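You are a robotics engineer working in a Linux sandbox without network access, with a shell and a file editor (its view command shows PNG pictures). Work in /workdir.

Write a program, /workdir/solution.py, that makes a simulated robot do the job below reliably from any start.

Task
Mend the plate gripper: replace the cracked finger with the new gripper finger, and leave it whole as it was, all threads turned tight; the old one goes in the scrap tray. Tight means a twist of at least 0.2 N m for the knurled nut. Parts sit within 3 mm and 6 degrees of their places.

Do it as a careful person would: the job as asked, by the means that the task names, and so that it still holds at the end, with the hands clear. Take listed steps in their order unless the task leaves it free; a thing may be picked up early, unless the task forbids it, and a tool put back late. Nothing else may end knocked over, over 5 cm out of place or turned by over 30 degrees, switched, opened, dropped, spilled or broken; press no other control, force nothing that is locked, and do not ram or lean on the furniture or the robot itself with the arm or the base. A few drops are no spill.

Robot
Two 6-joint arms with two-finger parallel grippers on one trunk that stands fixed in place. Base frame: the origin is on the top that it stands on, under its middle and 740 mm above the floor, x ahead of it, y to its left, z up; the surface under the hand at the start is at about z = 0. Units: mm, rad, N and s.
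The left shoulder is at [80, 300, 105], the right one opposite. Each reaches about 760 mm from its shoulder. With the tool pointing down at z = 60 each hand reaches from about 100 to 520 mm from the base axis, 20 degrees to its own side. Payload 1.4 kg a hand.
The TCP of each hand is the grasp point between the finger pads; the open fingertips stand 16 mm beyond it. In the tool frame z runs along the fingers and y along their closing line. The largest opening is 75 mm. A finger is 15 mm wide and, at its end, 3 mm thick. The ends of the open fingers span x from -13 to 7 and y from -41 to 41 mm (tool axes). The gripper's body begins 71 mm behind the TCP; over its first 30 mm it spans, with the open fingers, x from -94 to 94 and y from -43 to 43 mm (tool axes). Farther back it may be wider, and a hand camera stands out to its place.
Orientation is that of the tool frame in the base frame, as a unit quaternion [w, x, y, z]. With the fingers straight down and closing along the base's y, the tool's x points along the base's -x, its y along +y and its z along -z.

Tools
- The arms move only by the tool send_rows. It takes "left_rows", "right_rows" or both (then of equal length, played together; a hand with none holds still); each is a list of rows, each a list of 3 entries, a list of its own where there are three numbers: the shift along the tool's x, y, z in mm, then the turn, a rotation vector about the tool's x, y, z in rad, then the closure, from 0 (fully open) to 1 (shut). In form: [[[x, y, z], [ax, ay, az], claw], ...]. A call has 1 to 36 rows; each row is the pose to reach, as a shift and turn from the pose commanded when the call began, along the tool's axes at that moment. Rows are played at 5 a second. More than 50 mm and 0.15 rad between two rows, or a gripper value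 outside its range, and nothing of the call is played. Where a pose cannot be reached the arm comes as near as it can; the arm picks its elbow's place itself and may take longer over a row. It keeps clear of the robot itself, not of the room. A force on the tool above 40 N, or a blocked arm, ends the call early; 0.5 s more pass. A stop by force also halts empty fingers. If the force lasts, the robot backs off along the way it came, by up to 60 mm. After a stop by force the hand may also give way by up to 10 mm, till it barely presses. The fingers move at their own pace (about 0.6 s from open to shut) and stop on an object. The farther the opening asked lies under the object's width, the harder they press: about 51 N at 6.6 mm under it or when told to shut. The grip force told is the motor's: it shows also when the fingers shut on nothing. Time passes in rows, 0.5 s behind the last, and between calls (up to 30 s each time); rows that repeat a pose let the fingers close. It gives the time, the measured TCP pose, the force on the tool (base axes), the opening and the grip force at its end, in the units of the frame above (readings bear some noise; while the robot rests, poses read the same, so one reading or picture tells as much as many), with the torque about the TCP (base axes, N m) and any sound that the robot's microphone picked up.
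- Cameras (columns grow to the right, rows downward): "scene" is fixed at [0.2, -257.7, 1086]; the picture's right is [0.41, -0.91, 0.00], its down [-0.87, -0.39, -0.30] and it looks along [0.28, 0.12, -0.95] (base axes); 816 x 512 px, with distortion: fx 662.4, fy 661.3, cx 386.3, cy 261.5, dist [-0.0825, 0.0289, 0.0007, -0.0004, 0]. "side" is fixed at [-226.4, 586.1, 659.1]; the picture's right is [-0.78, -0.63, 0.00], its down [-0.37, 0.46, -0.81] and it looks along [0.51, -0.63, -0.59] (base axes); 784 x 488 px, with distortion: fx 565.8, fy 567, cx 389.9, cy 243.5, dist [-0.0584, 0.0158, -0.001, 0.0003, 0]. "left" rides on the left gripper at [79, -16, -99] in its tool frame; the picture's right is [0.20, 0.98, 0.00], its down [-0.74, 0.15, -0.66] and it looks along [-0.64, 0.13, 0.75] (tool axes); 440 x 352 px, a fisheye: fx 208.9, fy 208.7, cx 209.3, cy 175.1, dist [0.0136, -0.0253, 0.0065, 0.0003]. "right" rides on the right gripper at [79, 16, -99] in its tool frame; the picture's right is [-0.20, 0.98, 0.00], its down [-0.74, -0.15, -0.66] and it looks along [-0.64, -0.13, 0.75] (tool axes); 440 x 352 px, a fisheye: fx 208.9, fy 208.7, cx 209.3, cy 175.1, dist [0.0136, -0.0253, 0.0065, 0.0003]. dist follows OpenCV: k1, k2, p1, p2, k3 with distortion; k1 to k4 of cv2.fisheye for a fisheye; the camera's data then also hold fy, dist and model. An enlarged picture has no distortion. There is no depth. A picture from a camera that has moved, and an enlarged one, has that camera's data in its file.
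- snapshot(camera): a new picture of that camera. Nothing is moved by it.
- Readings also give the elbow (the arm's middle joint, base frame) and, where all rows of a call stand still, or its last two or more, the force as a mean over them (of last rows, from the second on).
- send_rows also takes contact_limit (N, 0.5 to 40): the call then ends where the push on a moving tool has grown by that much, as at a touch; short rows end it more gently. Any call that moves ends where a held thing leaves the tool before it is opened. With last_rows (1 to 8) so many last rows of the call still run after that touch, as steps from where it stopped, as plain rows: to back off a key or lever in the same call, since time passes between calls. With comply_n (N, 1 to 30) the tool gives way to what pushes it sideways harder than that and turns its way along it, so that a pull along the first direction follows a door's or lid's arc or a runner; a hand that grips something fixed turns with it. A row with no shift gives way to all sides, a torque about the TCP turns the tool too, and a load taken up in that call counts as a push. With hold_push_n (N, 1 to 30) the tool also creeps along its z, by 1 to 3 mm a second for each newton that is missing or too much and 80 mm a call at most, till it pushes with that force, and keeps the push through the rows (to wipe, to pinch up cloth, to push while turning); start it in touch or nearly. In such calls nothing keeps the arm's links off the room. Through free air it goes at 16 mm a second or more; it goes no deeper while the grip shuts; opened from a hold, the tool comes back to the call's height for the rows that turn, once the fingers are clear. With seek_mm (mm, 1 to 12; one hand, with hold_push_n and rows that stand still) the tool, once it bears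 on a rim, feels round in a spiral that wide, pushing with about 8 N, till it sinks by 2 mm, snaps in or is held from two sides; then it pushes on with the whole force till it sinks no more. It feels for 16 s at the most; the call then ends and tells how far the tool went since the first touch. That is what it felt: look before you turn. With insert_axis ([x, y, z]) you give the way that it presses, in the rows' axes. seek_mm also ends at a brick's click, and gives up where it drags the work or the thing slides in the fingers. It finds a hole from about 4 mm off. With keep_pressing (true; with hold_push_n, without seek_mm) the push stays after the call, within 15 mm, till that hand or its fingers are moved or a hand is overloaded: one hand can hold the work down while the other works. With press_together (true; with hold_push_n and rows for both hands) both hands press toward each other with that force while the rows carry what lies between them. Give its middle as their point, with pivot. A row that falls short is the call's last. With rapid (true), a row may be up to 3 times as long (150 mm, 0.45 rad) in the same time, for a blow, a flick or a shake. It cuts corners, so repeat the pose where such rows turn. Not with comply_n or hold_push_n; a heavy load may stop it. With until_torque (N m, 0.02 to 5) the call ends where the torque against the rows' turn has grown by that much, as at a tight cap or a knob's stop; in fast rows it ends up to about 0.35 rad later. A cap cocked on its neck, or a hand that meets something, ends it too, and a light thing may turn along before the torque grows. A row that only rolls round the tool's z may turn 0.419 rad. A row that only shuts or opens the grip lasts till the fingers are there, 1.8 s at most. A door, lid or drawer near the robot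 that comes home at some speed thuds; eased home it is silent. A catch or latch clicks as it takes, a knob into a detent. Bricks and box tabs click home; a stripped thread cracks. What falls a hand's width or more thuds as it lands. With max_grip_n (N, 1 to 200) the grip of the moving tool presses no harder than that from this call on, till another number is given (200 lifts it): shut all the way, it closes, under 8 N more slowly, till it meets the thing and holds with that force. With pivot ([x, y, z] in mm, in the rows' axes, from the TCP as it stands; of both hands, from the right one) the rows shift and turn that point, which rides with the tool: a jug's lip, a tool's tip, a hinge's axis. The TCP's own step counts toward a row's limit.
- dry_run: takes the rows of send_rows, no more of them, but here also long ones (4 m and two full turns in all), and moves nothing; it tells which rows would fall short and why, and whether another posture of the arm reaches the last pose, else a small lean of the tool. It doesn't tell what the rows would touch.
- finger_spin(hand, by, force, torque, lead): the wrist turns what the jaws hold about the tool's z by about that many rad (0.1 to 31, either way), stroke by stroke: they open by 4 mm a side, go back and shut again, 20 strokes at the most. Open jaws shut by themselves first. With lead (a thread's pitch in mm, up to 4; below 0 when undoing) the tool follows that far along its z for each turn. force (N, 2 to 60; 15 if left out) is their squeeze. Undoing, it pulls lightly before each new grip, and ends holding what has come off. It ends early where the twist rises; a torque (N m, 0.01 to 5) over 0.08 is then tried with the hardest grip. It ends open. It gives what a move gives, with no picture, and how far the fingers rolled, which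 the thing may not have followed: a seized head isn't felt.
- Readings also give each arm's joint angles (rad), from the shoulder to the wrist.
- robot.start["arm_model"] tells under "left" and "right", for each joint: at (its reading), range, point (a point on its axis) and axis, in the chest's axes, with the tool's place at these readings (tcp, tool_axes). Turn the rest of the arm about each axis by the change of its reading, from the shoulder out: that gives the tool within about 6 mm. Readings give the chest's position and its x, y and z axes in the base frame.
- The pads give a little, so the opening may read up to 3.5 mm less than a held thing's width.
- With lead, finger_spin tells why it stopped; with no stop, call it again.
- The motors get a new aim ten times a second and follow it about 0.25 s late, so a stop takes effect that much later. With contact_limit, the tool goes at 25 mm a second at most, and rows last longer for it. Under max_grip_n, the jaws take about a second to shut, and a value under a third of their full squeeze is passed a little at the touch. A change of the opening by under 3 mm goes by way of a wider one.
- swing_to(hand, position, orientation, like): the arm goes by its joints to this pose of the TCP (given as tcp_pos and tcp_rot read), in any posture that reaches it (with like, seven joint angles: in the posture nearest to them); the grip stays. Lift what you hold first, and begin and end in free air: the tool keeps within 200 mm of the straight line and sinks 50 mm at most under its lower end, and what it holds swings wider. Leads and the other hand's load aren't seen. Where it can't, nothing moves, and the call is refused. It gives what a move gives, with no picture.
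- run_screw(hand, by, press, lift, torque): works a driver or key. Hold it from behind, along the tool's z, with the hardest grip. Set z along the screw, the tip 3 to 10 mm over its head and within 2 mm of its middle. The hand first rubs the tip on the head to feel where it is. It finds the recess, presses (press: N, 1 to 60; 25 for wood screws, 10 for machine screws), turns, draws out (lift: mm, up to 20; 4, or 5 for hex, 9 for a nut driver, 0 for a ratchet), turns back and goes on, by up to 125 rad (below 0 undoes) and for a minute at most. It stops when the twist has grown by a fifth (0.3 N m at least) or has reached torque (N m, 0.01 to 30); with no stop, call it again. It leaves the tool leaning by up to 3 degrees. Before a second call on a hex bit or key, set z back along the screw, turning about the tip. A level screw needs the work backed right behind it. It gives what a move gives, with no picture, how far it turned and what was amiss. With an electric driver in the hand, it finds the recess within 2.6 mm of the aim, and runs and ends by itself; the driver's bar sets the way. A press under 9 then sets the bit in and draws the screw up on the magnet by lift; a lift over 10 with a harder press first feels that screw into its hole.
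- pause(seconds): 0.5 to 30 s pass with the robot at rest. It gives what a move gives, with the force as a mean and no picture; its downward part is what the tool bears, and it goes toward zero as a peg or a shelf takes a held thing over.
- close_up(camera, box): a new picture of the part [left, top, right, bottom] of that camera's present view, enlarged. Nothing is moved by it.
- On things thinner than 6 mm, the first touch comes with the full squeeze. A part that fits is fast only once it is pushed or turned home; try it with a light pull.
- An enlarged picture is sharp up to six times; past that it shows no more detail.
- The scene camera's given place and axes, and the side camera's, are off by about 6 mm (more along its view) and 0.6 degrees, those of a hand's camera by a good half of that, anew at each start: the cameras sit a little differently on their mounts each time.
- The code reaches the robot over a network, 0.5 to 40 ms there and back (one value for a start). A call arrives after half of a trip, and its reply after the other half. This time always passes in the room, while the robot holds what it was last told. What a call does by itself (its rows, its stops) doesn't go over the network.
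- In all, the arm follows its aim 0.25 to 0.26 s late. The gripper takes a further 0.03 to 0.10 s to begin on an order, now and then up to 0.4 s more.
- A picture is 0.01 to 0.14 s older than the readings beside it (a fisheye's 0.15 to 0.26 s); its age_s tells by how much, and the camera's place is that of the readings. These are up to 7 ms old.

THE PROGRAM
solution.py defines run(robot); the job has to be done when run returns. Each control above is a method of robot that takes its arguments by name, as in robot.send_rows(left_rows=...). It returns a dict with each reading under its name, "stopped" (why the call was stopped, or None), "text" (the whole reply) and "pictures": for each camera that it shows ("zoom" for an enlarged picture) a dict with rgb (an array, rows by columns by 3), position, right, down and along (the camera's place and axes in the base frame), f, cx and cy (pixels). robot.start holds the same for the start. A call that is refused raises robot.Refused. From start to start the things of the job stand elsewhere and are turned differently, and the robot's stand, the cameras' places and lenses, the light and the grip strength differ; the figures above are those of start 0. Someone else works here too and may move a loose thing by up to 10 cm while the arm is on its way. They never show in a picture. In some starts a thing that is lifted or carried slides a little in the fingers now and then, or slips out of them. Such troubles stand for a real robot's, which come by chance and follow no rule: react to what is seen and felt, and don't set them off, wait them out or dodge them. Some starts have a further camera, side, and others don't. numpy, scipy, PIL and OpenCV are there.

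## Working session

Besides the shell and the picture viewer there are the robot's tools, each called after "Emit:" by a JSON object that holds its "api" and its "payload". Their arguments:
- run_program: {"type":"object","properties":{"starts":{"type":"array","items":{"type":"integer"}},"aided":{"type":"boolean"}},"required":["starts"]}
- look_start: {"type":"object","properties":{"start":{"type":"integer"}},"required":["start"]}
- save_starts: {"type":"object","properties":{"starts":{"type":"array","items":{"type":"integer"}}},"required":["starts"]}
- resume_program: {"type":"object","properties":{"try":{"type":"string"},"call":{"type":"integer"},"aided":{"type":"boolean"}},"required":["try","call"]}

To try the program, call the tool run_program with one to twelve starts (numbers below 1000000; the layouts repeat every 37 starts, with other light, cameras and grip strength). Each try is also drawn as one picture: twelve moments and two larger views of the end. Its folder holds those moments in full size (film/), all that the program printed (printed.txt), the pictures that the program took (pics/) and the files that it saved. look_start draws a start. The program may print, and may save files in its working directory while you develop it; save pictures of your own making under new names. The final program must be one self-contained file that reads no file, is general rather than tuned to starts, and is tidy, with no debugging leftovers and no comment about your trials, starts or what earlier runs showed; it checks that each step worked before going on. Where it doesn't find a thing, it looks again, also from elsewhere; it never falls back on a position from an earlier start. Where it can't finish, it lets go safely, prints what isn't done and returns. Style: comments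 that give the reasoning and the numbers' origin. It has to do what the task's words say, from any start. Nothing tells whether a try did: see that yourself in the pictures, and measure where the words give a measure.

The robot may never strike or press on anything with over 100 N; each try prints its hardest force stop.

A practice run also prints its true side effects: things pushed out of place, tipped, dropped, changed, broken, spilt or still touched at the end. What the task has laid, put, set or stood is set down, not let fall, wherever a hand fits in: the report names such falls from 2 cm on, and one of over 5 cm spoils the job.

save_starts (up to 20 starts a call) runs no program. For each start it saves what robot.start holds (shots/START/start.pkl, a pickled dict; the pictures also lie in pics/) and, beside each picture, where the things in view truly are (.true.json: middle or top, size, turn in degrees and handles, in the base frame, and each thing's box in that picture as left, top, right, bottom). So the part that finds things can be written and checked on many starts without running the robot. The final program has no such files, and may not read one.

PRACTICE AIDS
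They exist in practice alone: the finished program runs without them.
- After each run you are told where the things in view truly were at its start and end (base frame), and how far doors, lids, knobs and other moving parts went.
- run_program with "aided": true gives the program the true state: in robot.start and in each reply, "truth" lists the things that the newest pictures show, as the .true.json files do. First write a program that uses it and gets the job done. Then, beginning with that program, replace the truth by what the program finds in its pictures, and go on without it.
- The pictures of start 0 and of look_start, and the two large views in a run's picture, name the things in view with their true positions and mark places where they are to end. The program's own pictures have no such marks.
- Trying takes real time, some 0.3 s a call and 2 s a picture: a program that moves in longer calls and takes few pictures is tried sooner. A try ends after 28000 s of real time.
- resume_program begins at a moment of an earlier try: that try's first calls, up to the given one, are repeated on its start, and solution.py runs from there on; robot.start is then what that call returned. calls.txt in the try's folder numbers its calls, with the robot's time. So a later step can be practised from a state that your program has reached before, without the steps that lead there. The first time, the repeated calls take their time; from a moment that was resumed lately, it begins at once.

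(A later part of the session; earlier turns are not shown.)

```bash
cd /workdir; ls; wc -l src/*.py
```

```text
pics
runs
shots
solution.py
src
start0
w
  105 src/a_geom.py
  260 src/b_vision.py
  146 src/c_models.py
  228 src/d_arm.py
  357 src/e_eyes.py
  198 src/f_plan.py
  177 src/g_hands.py
  143 src/h_nut.py
  120 src/i_job.py
 1734 total
```

```bash
cd /workdir; cat src/a_*.py src/b_*.py
```

```text
from contextlib import suppress
from itertools import islice

import cv2
import numpy as np
from scipy.optimize import least_squares, linprog
from scipy.spatial import ConvexHull
from scipy.spatial.transform import Rotation

inv = np.linalg.inv
norm = np.linalg.norm


class Trouble(Exception):
    """A step that could not be done; the text says which."""


class Lost(Exception):
    """A thing, the argument, is not where it was thought to be; with None, something was in the way."""


# ---------------------------------------------------------------- geometry
# A pose is a 4 x 4 matrix; lengths are in mm and angles in rad.

def turn(vector):
    return Rotation.from_rotvec(vector).as_matrix()


def pose(position=(0, 0, 0), rotation=np.eye(3)):
    T = np.eye(4)
    T[:3, :3], T[:3, 3] = rotation, position
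    return T


def flat(x, y, z, yaw=0.0):
    """The pose of a thing that lies level."""
    return pose((x, y, z), turn([0, 0, yaw]))


def nudge(step):
    """The pose of a shift and a rotation vector, given as six numbers."""
    return pose(step[:3], turn(step[3:]))


def twist(T):
    """The inverse of nudge."""
    return np.r_[T[:3, 3], Rotation.from_matrix(T[:3, :3]).as_rotvec()]


def gap(A, B):
    """Shift and turn from pose A to pose B, in base axes."""
    return twist(pose(B[:3, 3] - A[:3, 3], B[:3, :3] @ A[:3, :3].T))


def moved(T, step):
    """The inverse of gap."""
    return pose(T[:3, 3] + step[:3], turn(step[3:]) @ T[:3, :3])


def adjoint(T):
    """Turns a small motion in a pose's own axes into one in the outer axes, about their origin."""
    A = np.kron(np.eye(2), T[:3, :3])
    A[:3, 3:] = np.cross(T[:3, 3], T[:3, :3].T).T
    return A


def raised(T, height):
    return pose((0, 0, height)) @ T


def apply(T, points):
    return np.asarray(points, float) @ T[:3, :3].T + T[:3, 3]


def unit(v):
    return v / (norm(v, axis=-1, keepdims=True) + 1e-12)


def wrapped(angle):
    return (angle + np.pi) % (2 * np.pi) - np.pi


def heading(T):
    return np.arctan2(T[1, 0], T[0, 0])


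def roll_of(T):
    """How far a pose is rolled from level about its own x axis."""
    return np.arctan2(T[2, 1], T[2, 2])


def backed(tool, distance):
    return tool @ pose((0, 0, -distance))


def tilt(T):
    """The angle between a pose's z axis and the vertical."""
    return np.arccos(min(1.0, abs(T[2, 2])))


def downward(position, yaw=0.0, pitch=0.0):
    """A tool that points down, with its camera looking towards yaw. With pitch the
    fingertips lean that way too, about the line along which the jaws close."""
    return pose(position, turn([0, 0, yaw]) @ turn([0, np.pi - pitch, 0]))


# ---------------------------------------------------------------- edge fitting

class View:
    """A picture, scaled down to a focal length of f at most, with its lens and the pose that
    the robot gives for its camera."""

    def __init__(self, picture, f=np.inf):
        self.f = min(f, picture["f"])
        scale = self.f / picture["f"]
        self.rgb = cv2.resize(picture["rgb"], None, fx=scale, fy=scale, interpolation=cv2.INTER_AREA)
        cx, cy = (np.array([picture["cx"], picture["cy"]]) + 0.5) * scale - 0.5
        self.K = np.array([[self.f, 0, cx], [0, picture.get("fy", picture["f"]) * scale, cy], [0, 0, 1]])
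        self.model = picture.get("model")
        self.dist = np.array(picture.get("dist", np.zeros(5)), float)
        axes = np.array([picture["right"], picture["down"], picture["along"]]).T
        self.pose = pose(picture["position"], Rotation.from_matrix(axes).as_matrix())
        self.slopes = {}

    def pixels(self, P):
        """Where points given in camera axes appear."""
        if self.model == "fisheye":
            r = np.hypot(P[..., 0], P[..., 1]) + 1e-9
            angle = np.arctan2(r, P[..., 2])
            bent = angle * np.polyval(np.r_[self.dist[::-1], 1], angle ** 2)
            x, y = P[..., 0] * bent / r, P[..., 1] * bent / r
        else:
            depth = np.maximum(P[..., 2], 1e-3)
            x, y = P[..., 0] / depth, P[..., 1] / depth
            k1, k2, p1, p2, k3 = self.dist
            r2 = x * x + y * y
            gain = np.polyval([k3, k2, k1, 1], r2)
            x, y = (x * gain + 2 * p1 * x * y + p2 * (r2 + 2 * x * x),
                    y * gain + 2 * p2 * x * y + p1 * (r2 + 2 * y * y))
        return np.stack([x, y], -1) * np.diag(self.K)[:2] + self.K[:2, 2]

    def rays(self, uv):
        undo = cv2.fisheye.undistortPoints if self.model == "fisheye" else cv2.undistortPoints
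        xy = undo(np.asarray(uv, float).reshape(-1, 1, 2), self.K, self.dist).reshape(-1, 2)
        return unit(np.c_[xy, np.ones(len(xy))])

    def shows(self, uv, margin=3):
        h, w = self.rgb.shape[:2]
        off = np.abs(uv - [(w - 1) / 2, (h - 1) / 2])
        ok = (off < [w / 2 - margin, h / 2 - margin]).all(-1)
        if self.model == "fisheye":  # its picture is a disc as wide as the frame
            ok &= norm(off, axis=-1) < w / 2 - 4 - margin
        return ok

    def slope(self, blur):
        """Colour gradients relative to the local brightness, so that shade matters little.
        A step of s in log colour gives a peak of about s."""
        if blur not in self.slopes:
            rgb = self.rgb.astype(np.float32)
            level = cv2.GaussianBlur(rgb, (0, 0), 2.5 * blur) + DARK_LEVEL
            soft = cv2.GaussianBlur(rgb, (0, 0), blur)
            self.slopes[blur] = [cv2.Sobel(soft, cv2.CV_32F, *way) * (2.5 * blur / 8) / level
                                 for way in ((1, 0), (0, 1))]
        return self.slopes[blur]


class Shape:
    """A rigid thing made of convex solids (corner points, colours), with points along its edges.
    A glossy one mirrors what is around it, so its edges may show as steps of any colour."""

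    def __init__(self, solids, spacing=3.0, glossy=False):
        self.glossy = glossy
        self.planes, self.balls, points, ways = [], [], [], []
        self.colours = np.array([colours for _, colours in solids], float)
        self.corners = np.vstack([corners for corners, _ in solids])
        for corners, _ in solids:
            hull = ConvexHull(corners)
            faces = hull.equations
            self.planes.append(faces[np.unique(faces.round(4) + 0.0, axis=0, return_index=True)[1]])
            self.balls.append(((corners.max(0) + corners.min(0)) / 2, norm(np.ptp(corners, axis=0)) / 2))
            for face, neighbours in enumerate(hull.neighbors):
                for k, other in enumerate(neighbours):
                    a, b = corners[np.delete(hull.simplices[face], k)]
                    if other > face and faces[face, :3] @ faces[other, :3] < 0.9999 and norm(b - a) > 0.3:
                        n = max(1, round(norm(b - a) / spacing))
                        points += [a + (b - a) * (i + 0.5) / n for i in range(n)]
                        ways += [unit(b - a)] * n
        self.points, self.ways = np.array(points), np.array(ways)
        self.middle = (self.corners.max(0) + self.corners.min(0)) / 2

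    def room(self, points, far):
        """How near the nearest of some points comes, up to far; a little too near at corners."""
        for planes, (centre, radius) in zip(self.planes, self.balls):
            near = points[((points - centre) ** 2).sum(1) < max(radius + far, 0) ** 2]
            if len(near):
                far = min(far, (near @ planes[:, :3].T + planes[:, 3]).max(1).min())
        return far


def cast(things, rays, up):
    """Depth and colour that rays from the camera meet among (shape, pose in camera) pairs."""
    depth = np.full(len(rays), np.inf)
    colour = np.tile(np.array(TABLE, float), (len(rays), 1))
    for shape, T in things:
        origin, ways, top = inv(T)[:3, 3], rays @ T[:3, :3], up @ T[:3, :3]
        for planes, (centre, radius), colours in zip(shape.planes, shape.balls, shape.colours):
            along = ways @ (centre - origin)
            near = np.flatnonzero(((centre - origin) @ (centre - origin) - along ** 2 < radius ** 2)
                                  & (along - radius < depth))
            if not len(near):
                continue
            facing = ways[near] @ planes[:, :3].T
            facing[np.abs(facing) < 1e-9] = 1e-9
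            reach = -(planes[:, :3] @ origin + planes[:, 3]) / facing
            entries = np.where(facing < 0, reach, -np.inf)
            entry, leave = entries.max(1), np.where(facing > 0, reach, np.inf).min(1)
            hit = (0 < entry) & (entry < np.minimum(leave, depth[near]))
            depth[near[hit]] = entry[hit]
            sideways = planes[entries[hit].argmax(1), :3] @ top < 0.6
            colour[near[hit]] = colours[sideways.astype(int)]
    return depth, colour


class Outline:
    """The edge points of a shape that a view should show, with the colour step across each."""

    def __init__(self, view, shape, T, others, up):
        self.view, self.glossy = view, shape.glossy
        P = apply(T, shape.points)
        seen = np.flatnonzero(view.shows(view.pixels(P)) & (P[:, 2] > 10))
        P, ways = P[seen], shape.ways[seen] @ T[:3, :3].T
        distance, rays = norm(P, axis=1), unit(P)
        across = np.cross(rays, ways)
        end_on = norm(across, axis=1) < 0.25
        across = unit(across)

        def sides(which, angle):
            offset = angle * across[which]
            depth, colour = cast([(shape, T)] + others,
                                 unit(np.vstack([rays[which] - offset, rays[which] + offset])), up)
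            return depth.reshape(2, -1), np.log(colour + DARK_LEVEL).reshape(2, -1, 3)

        depth, colour = sides(slice(None), 0.05 / distance[:, None])
        step = colour[1] - colour[0]
        keep = np.flatnonzero((np.abs(depth.min(0) - distance) < 1) & (norm(step, axis=1) > 0.25) & ~end_on)
        # A face under 1.5 px wide blurs into the next one and would shift the edge.
        keep = keep[np.abs(sides(keep, 1.5 / view.f)[1] - colour[:, keep]).sum((0, 2)) < 0.4]
        self.points = shape.points[seen[keep]]
        self.step, self.size = unit(step[keep]), norm(step[keep], axis=1)
        uv = view.pixels(P[keep])
        normals = unit(view.pixels(P[keep] + 0.1 * ways[keep]) - uv)[:, ::-1] * [-1, 1]
        side = ((view.pixels(P[keep] + 0.1 * across[keep]) - uv) * normals).sum(1)
        self.normals = normals * np.sign(side)[:, None]

    def strength(self, uv, blur, which=slice(None)):
        """How well the picture shows each point's step at its row of pixels uv."""
        uv, normals = uv.astype(np.float32), self.normals[which]
        gx, gy = [cv2.remap(g, uv[..., 0], uv[..., 1], cv2.INTER_LINEAR) for g in self.view.slope(blur)]
        nx, ny = normals[:, :1, None], normals[:, 1:, None]
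        across, along = gx * nx + gy * ny, gy * nx - gx * ny
        if self.glossy:
            return norm(across, axis=-1) - norm(along, axis=-1)
        step = self.step[which, None]
        return (across * step).sum(-1) - 0.5 * np.abs((along * step).sum(-1))

    def some(self, most):
        return np.linspace(0, len(self.points) - 1, min(len(self.points), most)).astype(int)

    def score(self, uv, blur, which):
        """The mean strength for each column of uv, capped so that no single edge decides."""
        return np.clip(self.strength(uv, blur, which), -0.15, 0.4).mean(0)

    def match(self, T, reach, blur):
        """Looks for each step within reach pixels across its edge; keeps places and weights."""
        uv = self.view.pixels(apply(T, self.points))
        offsets = np.arange(-reach - 1, reach + 1.01, 0.5)
        s = self.strength(uv[:, None] + offsets[None, :, None] * self.normals[:, None], blur)
        mid = s[:, 1:-1]
        peak = (mid >= s[:, :-2]) & (mid > s[:, 2:]) & (mid > 0.06)
        worth = peak * np.minimum(mid / self.size[:, None], 0.6) * np.exp(-0.5 * (offsets[1:-1] / reach) ** 2)
        best, row = worth.argmax(1) + 1, np.arange(len(s))
        a, b, c = s[row, best - 1], s[row, best], s[row, best + 1]
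        offset = offsets[best] + 0.5 * np.clip(0.5 * (a - c) / np.minimum(a - 2 * b + c, -1e-6), -1, 1)
        self.found = uv + offset[:, None] * self.normals
        self.weight = (worth.max(1) > 0) * np.clip(b / 0.25, 0, 1)

    def misfit(self, T):
        return ((self.view.pixels(apply(T, self.points)) - self.found) * self.normals).sum(1)


def lattice(reach, step):
    steps = np.arange(-(reach // step), reach // step + 1) * step
    return np.stack(np.meshgrid(steps, steps), -1).reshape(-1, 2)


def slide(outline, T, angle, rolls=(0,), scales=(1,)):
    """For a camera that is turned by up to that angle: the pose whose outline fits best."""
    view = outline.view
    blur = 2.0 if angle * view.f < 45 else 3.0
    which, shifts = outline.some(300), lattice(angle * view.f, blur)
    centre = apply(T, outline.points).mean(0)
    best = -np.inf
    for roll in rolls:
        for scale in scales:
            trial = pose(centre * scale, turn(unit(centre) * roll)) @ pose(-centre) @ T
            score = outline.score(view.pixels(apply(trial, outline.points[which]))[:, None] + shifts, blur, which)
            if score.max() > best:
                best, chosen, shift = score.max(), trial, shifts[score.argmax()]
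    a, b = view.rays([view.pixels(centre), view.pixels(centre) + shift])
    return pose(rotation=turn(np.cross(a, b))) @ chosen


def sweep(outline, T, level, reach, blur=3.0):
    """For a thing that lies up to reach mm aside on a level (two axes): the best score and pose."""
    which = outline.some(120)
    shifts = lattice(reach, blur * norm(T[:3, 3]) / outline.view.f) @ level
    score = outline.score(outline.view.pixels(apply(T, outline.points[which])[:, None] + shifts), blur, which)
    return score.max(), pose(shifts[score.argmax()]) @ T


class Fit:
    """The pose of a shape in a camera, fitted to the edges in one or more of its views.

    T is the first guess and prior the pose that is expected, within spread (three shifts and
    three turns, in the axes of frame). others are the things around it and up is the vertical.
    All are in camera axes. share tells how much of the outline was found, info how firmly the
    edges fix the pose.
    """

    def __init__(self, views, shape, T, prior, spread, frame, others, up):
        self.share, self.count, self.info = 0.0, 0, np.zeros((6, 6))
        scaled = adjoint(inv(frame) @ prior) / np.array(spread)[:, None]
        firmness = scaled.T @ scaled
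        for reach in (8, 8, 5, 3, 2):
            self.outlines = [o for o in (Outline(v, shape, T, others, up) for v in views) if len(o.points) > 5]
            if not self.outlines:
                break
            for outline in self.outlines:
                outline.match(T, reach, max(0.8, reach / 4))
            scale = max(0.35, reach / 4)
            found = np.concatenate([o.weight for o in self.outlines])
            for _ in range(4):
                r = self.misfit(T)
                J = np.stack([(self.misfit(T @ nudge(1e-4 * e)) - r) / 1e-4 for e in np.eye(6)], 1)
                # Far matches count little, and neighbours on one edge share about two thirds of their error.
                weight = 0.3 * found / (1 + (r / scale) ** 2) ** 2 / scale ** 2
                self.info = J.T @ (J * weight[:, None])
                pull = J.T @ (weight * r) + firmness @ twist(inv(prior) @ T)
                T = T @ nudge(-np.linalg.solve(self.info + firmness, pull))
            self.good = (found > 0) & (np.abs(self.misfit(T)) < 1)
            self.share, self.count = self.good.mean(), self.good.sum()
        self.T = T

    def misfit(self, T):
        return np.concatenate([o.misfit(T) for o in self.outlines])



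def best_fit(view, shape, guesses, frame, reach, spread, others, up, prior=None):
    """Tries each guess up to reach mm aside along the x and y of frame, and fits the best few."""
    outlines = [(Outline(view, shape, T, others, up), T) for T in guesses]
    trials = [sweep(outline, T, frame[:3, :2].T, reach) for outline, T in outlines if len(outline.points) > 15]
    starts = [T for _, T in sorted(trials, key=lambda trial: -trial[0])[:4]] + [prior] * (prior is not None)
    fits = [Fit([view], shape, T, T if prior is None else prior, spread, frame, others, up) for T in starts]
    return max(fits, key=lambda fit: fit.count * fit.share, default=None)
```

```bash
cd /workdir; cat src/c_*.py src/d_*.py
```

```text
# ---------------------------------------------------------------- the things
# Sizes were measured by fitting these solids to pictures taken from all round; they hold to
# about 0.2 mm. Colours (top, side) are rough: only the way in which they change at an edge counts.

TABLE = (120, 142, 165)
STEEL = ((205, 198, 182), (140, 134, 120))
PLATE = ((140, 135, 120), (105, 100, 90))
RED = ((205, 62, 52), (140, 35, 28))
BLACK = ((30, 29, 27), (26, 25, 23))
KNOB = ((62, 60, 56), (38, 36, 34))
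CASTING = ((68, 65, 60), (48, 46, 42))
RAIL = ((170, 165, 155), (80, 76, 70))
WHITE = ((248, 243, 230), (150, 146, 135))
YELLOW = ((225, 165, 30), (200, 145, 25))
BLUE = ((60, 115, 195), (35, 80, 160))
BROWN = ((165, 100, 68), (115, 65, 42))
PAPER = (235, 225, 200)
GRIPPER = ((42, 41, 40), (42, 41, 40))
DARK_LEVEL = 40  # added before ratios are taken, so that grain in dark parts doesn't count

SPAN = 116.0  # between the two studs
PIN = -22.0   # the locating pin, from its stud
FINGER_SEAT, CLAMP_SEAT, NUT_SEAT = 36.6, 47.3, 57.0  # heights of the parts' undersides
FINGER_THICK, CLAMP_THICK, NUT_HEIGHT = 10.7, 9.7, 17.4
STUD_TOP, PIN_TOP = 70.0, 56.0
TRAY_FLOOR, REST_TOP = 4.0, 17.0
NUT_GRIP = 18.5


def prism(outline, z0, z1):
    return np.array([[x, y, z] for z in (z0, z1) for x, y in outline], float)


def box(x0, x1, y0, y1, z0, z1):
    return prism([(x0, y0), (x1, y0), (x1, y1), (x0, y1)], z0, z1)


def lathe(x, y, *rings, sides=16):
    """A round solid about (x, y), from (radius, height) pairs."""
    return np.array([[x + r * np.cos(a), y + r * np.sin(a), z] for r, z in rings
                     for a in np.arange(sides) * 2 * np.pi / sides])


def hole(x, radius, z, colour):
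    """A hole is drawn as a dark spot."""
    return lathe(x, 0, (radius, z - 0.02), (radius, z + 0.02)), (colour, colour)


def rounded(x0, x1, y0, y1, z0, z1, r):
    """A box whose upright and upper edges are rounded."""
    centres = [(x1 - r, y1 - r), (x0 + r, y1 - r), (x0 + r, y0 + r), (x1 - r, y0 + r)]
    rings = [(r, z0)] + [(r * np.cos(e), z1 - r + r * np.sin(e)) for e in np.arange(4) * np.pi / 6]
    return np.array([[x + out * np.cos(a), y + out * np.sin(a), z] for out, z in rings
                     for k, (x, y) in enumerate(centres) for a in (2 * k + np.arange(3)) * np.pi / 4])


# Each loose part has its origin in its underside, on the stud's axis, and x away from the finger's tip.

def finger_solids(body, pad):
    return [(prism([(11.4, -12.2), (11.4, 12.2), (-30, 12.2), (-40.2, 7.05), (-32.7, -11.95)], 0, FINGER_THICK), body),
            (prism([(-32.7, -11.95), (-40.2, 7.05), (-135, 7.05), (-135, -1.95), (-120, -8.9)], 0, FINGER_THICK), body),
            (box(-132, -98.1, 7.05, 10.9, 1.8, 9.4), pad)] + [
        hole(x, 3.6, z, (45, 38, 34)) for x in (0, PIN) for z in (0, FINGER_THICK)]


def clamp_solids():
    return [(box(-32.7, 10.7, -12.6, 12.6, 0, CLAMP_THICK), RED),
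            hole(0, 3.8, CLAMP_THICK, (70, 18, 15)), hole(PIN, 3.8, CLAMP_THICK, (70, 18, 15))]


def nut_solids():
    return [(lathe(0, 0, (12.9, 4.3), (12.9, 16.6), (12.2, NUT_HEIGHT), sides=24), KNOB),
            (lathe(0, 0, (8, 0), (8, 4.3)), KNOB), hole(0, 3.2, NUT_HEIGHT, (18, 17, 16))]


def lifted(solids, height):
    return [(corners + [0, 0, height], colours) for corners, colours in solids]


def unit_solids():
    """The plate gripper without its nuts and what comes off. Its origin is on the table, under the stud of the
    side to be mended; x points to the motor and y to the other stud."""
    def across(x0, x1, y, z0, z1):
        return box(x0, x1, y, SPAN - y, z0, z1)

    both = [(box(-33.7, 13.3, -13.65, 13.65, 27.5, FINGER_SEAT), BLACK),
            (lathe(-93.1, -21.95, (4, 6.8), (4, 7)), WHITE)]
    sound = lifted(finger_solids(WHITE, BLUE), FINGER_SEAT) + lifted(clamp_solids(), CLAMP_SEAT)
    pins = [(lathe(x, 0, (3, FINGER_SEAT), (3, top - 1.3), (1.8, top), sides=12), STEEL)
            for x, top in ((0, STUD_TOP), (PIN, PIN_TOP))]
    return both + pins + [(corners * [1, -1, 1] + [0, SPAN, 0], colours) for corners, colours in both + sound] + [
        (across(-123, 153.6, -31.8, 0, 6.8), PLATE), (across(-116.2, -103.95, -27.1, 6.8, 35.2), WHITE),
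        (across(-23.2, 30.6, -20.95, 6.8, 19.1), CASTING), (across(-20.2, -13.1, -18.3, 19.1, 26), RAIL),
        (across(-0.05, 6.95, -18.3, 19.1, 26), RAIL), (rounded(30.8, 112.8, 14, SPAN - 14, 8.8, 62, 5.1), YELLOW),
        (across(141.2, 150.3, 8.8, 6.8, 74.9), (PLATE[0], (80, 76, 68)))]


def rest_solids():
    return [(box(-75, 75, -30, 30, 0, 4.8), STEEL)] + [
        (box(x - 4, x + 4, -30, 30, 4.8, REST_TOP), STEEL) for x in (-47.5, 47.5)]


def tray_solids():
    """Its walls lean outward by 3 mm, and its corners are cut."""
    def ring(inset, z):
        corner = np.array([[95, 49], [89, 55]]) - inset * np.array([[1, 0.4], [0.4, 1]])
        return prism(np.vstack([corner, corner[::-1] * [-1, 1], -corner, corner[::-1] * [1, -1]]), z, z)[:8]

    rings = np.array([ring(0, 30), ring(3, 30), ring(3, 0), ring(6, 0)])
    return [(prism(rings[3, :, :2], 0, TRAY_FLOOR), RED)] + [(rings[:, [k - 1, k]].reshape(-1, 3), RED) for k in range(8)]


def leaflet_solids():
    """An A3 board that leans back on a stand; x points away from the reader."""
    board = [[x, y, z] for x, z in ((-94, 2), (-91, 0), (50, 267), (53, 265)) for y in (-210, 210)]
    stand = [[x, y, z] for x, z in ((-88, 0), (96, 0), (30, 215)) for y in (-150, 150)]
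    return [(np.array(board, float), (PAPER, PAPER)), (np.array(stand, float), (TABLE, TABLE))]


def robot_solids():
    """The robot's post, the plates that its arms stand on, and the room round their bases that the
    arms themselves keep out of; in the base frame."""
    return [(lathe(0, 0, (42, 0), (42, 30)), PLATE), (lathe(0, 0, (25, 30), (25, 300)), GRIPPER)] + [
        solid for y in (-300, 300) for solid in ((box(25, 97, y - 100, y + 100, 0, 12), PLATE),
                                                 (lathe(60, y, (68, 0), (68, 155)), GRIPPER))]


def jaw_solids(opening):
    """The robot's own two jaws, in tool axes."""
    kink = [[7.85, -0.3, -13.4], [7.85, 6.85, -13.4], [-16.9, 0, -1], [-16.9, 4.85, -1]]
    tip = [[7.55, 0, 13.8], [7.55, 2.2, 13.8], [-3.5, 0, 14.25], [-3.5, 1.6, 14.25]]
    root = [[7.45, 1.75, -55], [7.45, 24.45, -55], [14.85, 1.75, -67], [14.85, 19.6, -67]]
    back = [[-65.5, y, z] for y in (3.1, 17.6) for z in (-57, -67)]
    return [((np.array(corners) + [0, opening / 2, 0]) * [1, side, 1], GRIPPER)
            for side in (1, -1) for corners in (tip + kink, kink + root + back)]


PALM = [(box(-75, 20, -50, 50, -100, -69), GRIPPER)]


def body_solids(eye):
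    """The gripper's body as the task gives it, and its camera, at eye, on a stalk."""
    camera = np.vstack([box(-17, 17, -17, 17, -17, 17) + eye, [[0, 0, -190]]])
    return [(box(-94, 22, -50, 50, -190, -71), GRIPPER), (camera, GRIPPER)]


# ---------------------------------------------------------------- an arm

# How far each joint stays behind its aim on account of friction, going up and going down (rad).
# These are means over long free moves; each arm refines them as it goes.
FRICTION = np.array([[0.006, 0.020, 0.013, 0.014, 0.016, 0.014],
                     [-0.006, -0.021, -0.021, -0.014, -0.015, -0.013]])
JOINTS = [0, 1, 3, 4, 5, 6]  # the third of the seven readings is no joint on this arm
LEVER = np.array([1, 1, 1, 150, 150, 150])  # weighs a turn as the shift that it makes 150 mm away
ROW = np.array([42, 0.135])  # a row may be 50 mm and 0.15 rad long
PAD_GIVE = 3.5  # the opening may read so much less than what is held


class Arm:
    """Moves one hand to true poses, although its joints rub and its readings are off.

    Friction: every joint is aimed beyond its goal by as much as it stays behind.
    Readings: the true pose is that of the joints plus an offset each, on a base that is
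    shifted a little. A Kalman filter learns these twelve numbers from the hand's camera.
    """

    def __init__(self, robot, side):
        self.robot, self.side = robot, side
        model, chest = robot.start["arm_model"][side], np.array(robot.start["chest position"])
        self.zero = np.array(model["at"])[JOINTS]
        self.points = np.array(model["point"])[JOINTS] + chest
        self.axes = unit(np.array(model["axis"])[JOINTS])
        self.zero_tool = pose(model["tcp"] + chest, Rotation.from_matrix(np.array(model["tool_axes"]).T).as_matrix())
        self.base = self.points[0] * [1, 1, 0]
        # Room at the stops for the friction's lead; the elbow is straight at 0.24 and is kept bent.
        self.low, self.high = np.array(model["range"])[JOINTS].T + [[0.035], [-0.035]]
        self.low[2] = 0.55
        self.friction = FRICTION.copy()
        self.error = np.zeros(12)
        self.doubt = np.diag(np.r_[[0.04] * 6, 12, 12, 2, 0.005, 0.005, 0.015] ** 2)
        self.claw, self.load, self.calibrated = 0.0, None, False
        self.read(robot.start)
        self.aim = None  # the joint angles of the commanded pose
        self.lens = View(robot.start["pictures"][side])
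        self.eye = inv(self.read_tool) @ self.lens.pose  # the camera's pose in tool axes
        self.body = Shape(body_solids(self.eye[:3, 3]), 12).points
        self.jaw = Shape(jaw_solids(0)[:2], 5).points

    # -- kinematics

    def links(self, q):
        """The tool's pose at joint angles q, with a point on each joint's axis and the axes."""
        T, points, axes = np.eye(4), [], []
        for point, axis, angle in zip(self.points, self.axes, q - self.zero):
            points.append(apply(T, point))
            axes.append(T[:3, :3] @ axis)
            R = cv2.Rodrigues(axis * angle)[0]
            T = T @ pose(point - R @ point, R)
        return T @ self.zero_tool, np.array(points), np.array(axes)

    def jacobian(self, q):
        T, points, axes = self.links(q)
        return np.c_[np.cross(axes, T[:3, 3] - points), axes].T

    def tool(self, q=None):
        """The true pose of the tool, at the present readings or at q."""
        return nudge(self.error[6:]) @ self.links((self.q if q is None else q) + self.error[:6])[0]

    def camera(self):
        return self.tool() @ self.eye

    def height(self):
        return self.tool()[2, 3]

    def bearing(self, point):
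        return np.arctan2(point[1] - self.base[1], point[0] - self.base[0])

    def distance(self, point):
        return norm((point - self.base)[:2])

    def solids(self):
        """A rough hull of the arm as it stands, to tell what it hides."""
        T, points, _ = self.links(self.q)
        cube = box(-35, 35, -35, 35, -35, 35)
        return [(np.vstack([a + cube, b + cube]), WHITE) for a, b in zip(points[1:], points[2:])] + [
            (apply(T, corners), colours) for corners, colours in body_solids(self.eye[:3, 3]) + jaw_solids(self.opening)]

    def hull(self, opening):
        """Points on the edges of the hand, in tool axes."""
        jaw = self.jaw + [0, opening / 2, 0]
        return np.vstack([jaw, jaw * [1, -1, 1], self.body])

    def joints(self, T, near=None, lean=False):
        """Readings at which the tool truly has pose T, or None where there are none.
        With lean, the tool may tilt by up to half a radian where the reach needs it."""
        if near is None:  # the first joint sets the bearing, and the last one takes it out of the yaw
            bearing = self.bearing(T[:3, 3])
            near = np.r_[bearing, self.zero[1:5], wrapped(bearing - heading(T) + np.pi)]
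        goal = inv(nudge(self.error[6:])) @ T
        weight = np.array([1, 1, 1, 3, 3, 150]) if lean else LEVER
        fit = least_squares(lambda q: weight * gap(goal, self.links(q + self.error[:6])[0]),
                            np.clip(near, self.low + 1e-6, self.high - 1e-6),
                            lambda q: weight[:, None] * self.jacobian(q + self.error[:6]),
                            bounds=(self.low, self.high), xtol=1e-4, ftol=1e-3, max_nfev=30)
        return fit.x if norm(fit.fun) < (1.5 if lean else 0.3) else None

    def between(self, a, b, step):
        """Joint angles from a to b, in steps that move the hand by about that many mm."""
        n = int(norm(LEVER * (self.jacobian((a + b) / 2) @ (b - a))) / step) + 1
        return [a + (b - a) * (i + 1) / n for i in range(n)]

    def read(self, reply):
        """Takes in a reply. The joints read to 0.1 degree only; the tool's pose refines them."""
        side = self.side
        self.read_tool = pose(reply[side + "_tcp_pos"],
                              Rotation.from_quat(np.roll(reply[side + "_tcp_rot"], -1)).as_matrix())
        q = np.array(reply[side + "_joint angles"])[JOINTS]
        weight = 1 / np.array([0.12] * 3 + [0.001] * 3)
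        A = np.vstack([weight[:, None] * self.jacobian(q), np.eye(6) / 0.0006])
        b = np.r_[weight * gap(self.links(q)[0], self.read_tool), np.zeros(6)]
        self.q = q + np.linalg.lstsq(A, b, rcond=None)[0]
        self.opening = reply[side + "_gripper_width"]
        self.torque = np.array(reply[side + "_torque"]) @ self.read_tool[:3, 2]  # about the tool's z

    def learn(self, tool, noise):
        """Takes in a true pose of the tool that was seen, with its covariance (base axes)."""
        # The gears have about 0.2 degree of play, so a part of each offset is new every time.
        self.doubt[:6, :6] += np.eye(6) * 0.003 ** 2
        now = self.tool()
        H = np.c_[self.jacobian(self.q + self.error[:6]), np.eye(6)]
        H[:3, 9:] = np.cross(np.eye(3), now[:3, 3]).T
        gain = self.doubt @ H.T @ inv(H @ self.doubt @ H.T + noise)
        self.error += gain @ gap(now, tool)
        self.doubt -= gain @ H @ self.doubt

    # -- motion

    def anchor(self):
        """Rows count from the commanded pose, which no reading tells: this sets it to the present one."""
        self.aim = np.clip(self.q, self.low, self.high)
        T = self.links(self.aim)[0]
        with suppress(self.robot.Refused):  # close to the robot's body; the stop there has set it nearly so
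            self.read(self.robot.swing_to(hand=self.side, position=T[:3, 3].tolist(),
                                          orientation=np.roll(Rotation.from_matrix(T[:3, :3]).as_quat(), 1).tolist()))

    def send(self, aims, hold=1, **options):
        """Plays a list of joint aims as rows; gives the reason where they were stopped."""
        if self.aim is None:
            self.anchor()
        longest = ROW * (3 if options.get("rapid") else 1)
        poses, last = [], self.aim
        for aim in aims:
            step = gap(self.links(last)[0], self.links(aim)[0])
            n = int(max([norm(step[:3]), norm(step[3:])] / longest)) + 1
            poses += [last + (aim - last) * (i + 1) / n for i in range(n)]
            last = aim
        poses += [last] * hold
        stopped = None
        while poses and not stopped:
            part, poses = poses[:36], poses[36:]
            back = inv(self.links(self.aim)[0])
            steps = [twist(back @ self.links(q)[0]) for q in part]
            rows = [[s[:3].tolist(), s[3:].tolist(), self.claw] for s in steps]
            reply = self.robot.send_rows(**{self.side + "_rows": rows}, **options)
            self.read(reply)
            self.aim = part[-1]
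            stopped = reply["stopped"] or ("out of reach" if "out of reach" in reply["text"] else None)
        if stopped:
            self.anchor()
        if self.load and self.opening < self.held_width - PAD_GIVE:
            thing = self.load
            thing.T, thing.holder, self.load = thing.where(), None, None
            raise Lost(thing)
        return stopped

    def follow(self, path, hold=1, **options):
        """Goes through joint angles, each joint aimed ahead by its friction in the way that it goes."""
        aims, last, self.way = [], self.q, np.zeros(6)
        for q in path:
            moving = np.abs(q - last) > 0.0004
            self.way = np.where(moving, np.sign(q - last), self.way)
            lead = np.select([self.way > 0, self.way < 0], self.friction, self.friction.mean(0))
            if not aims:  # take up the friction first, so that all joints set off together
                aims.append(last + lead)
            aims.append(q + lead)
            last = np.where(moving, q, last)
        return self.send(aims, hold, **options)

    def through(self, poses, lean=False):
        """Joint angles for poses that follow on from the present one."""
        path = [self.q]
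        for T in poses:
            q = self.joints(T, path[-1], lean)
            path.append(self.joints(T, path[-1], True) if q is None else q)
            if path[-1] is None:
                raise Trouble("a place is out of the %s arm's reach" % self.side)
        return path[1:]

    def go(self, goal, speed=60, hold=1):
        """Goes along the straight line to a pose, at that many mm a second."""
        start = self.tool()
        step = gap(start, goal)
        n = int(max(norm(step[:3]) / (speed * 0.2), norm(step[3:]) / 0.11)) + 1
        return self.follow(self.through([moved(start, step * (i + 1) / n) for i in range(n)]), hold)

    def settle(self, goal, tolerance=0.5, tries=4):
        """Brings the tool to rest on a pose nearby, in free air."""
        target = self.through([goal])
        for _ in range(tries):
            off = gap(self.tool(), goal)
            if norm(off[:3]) < tolerance and norm(off[3:]) < 0.015 * tolerance:
                break
            before = self.q
            if self.follow(target):
                break
            for j in np.flatnonzero(self.way):
                row, lag = int(self.way[j] < 0), self.aim[j] - self.q[j]
                if (self.q - before)[j] * self.way[j] > 0.001 or abs(lag) > abs(self.friction[row, j]):
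                    self.friction[row, j] += 0.8 * (lag - self.friction[row, j])
            self.friction = np.clip(self.friction / FRICTION, 0.4, 1.6) * FRICTION

    def rock(self, angle):
        """Rolls the wrist to and fro, and keeps pressing as it does."""
        self.send([self.aim + [0, 0, 0, 0, 0, roll * angle] for roll in (0.5, 1, 1, 0.3, -0.3, -1, -1, -0.5, 0)])

    def relax(self):
        """Stops pushing, so that the hand stays where it is when it lets go."""
        self.send([self.q], 0)

    def grip(self, opening):
        """Sets the jaws, with the arm at rest."""
        self.claw = float(np.clip(1 - opening / 75, 0, 1))
        self.send([], 3)
```

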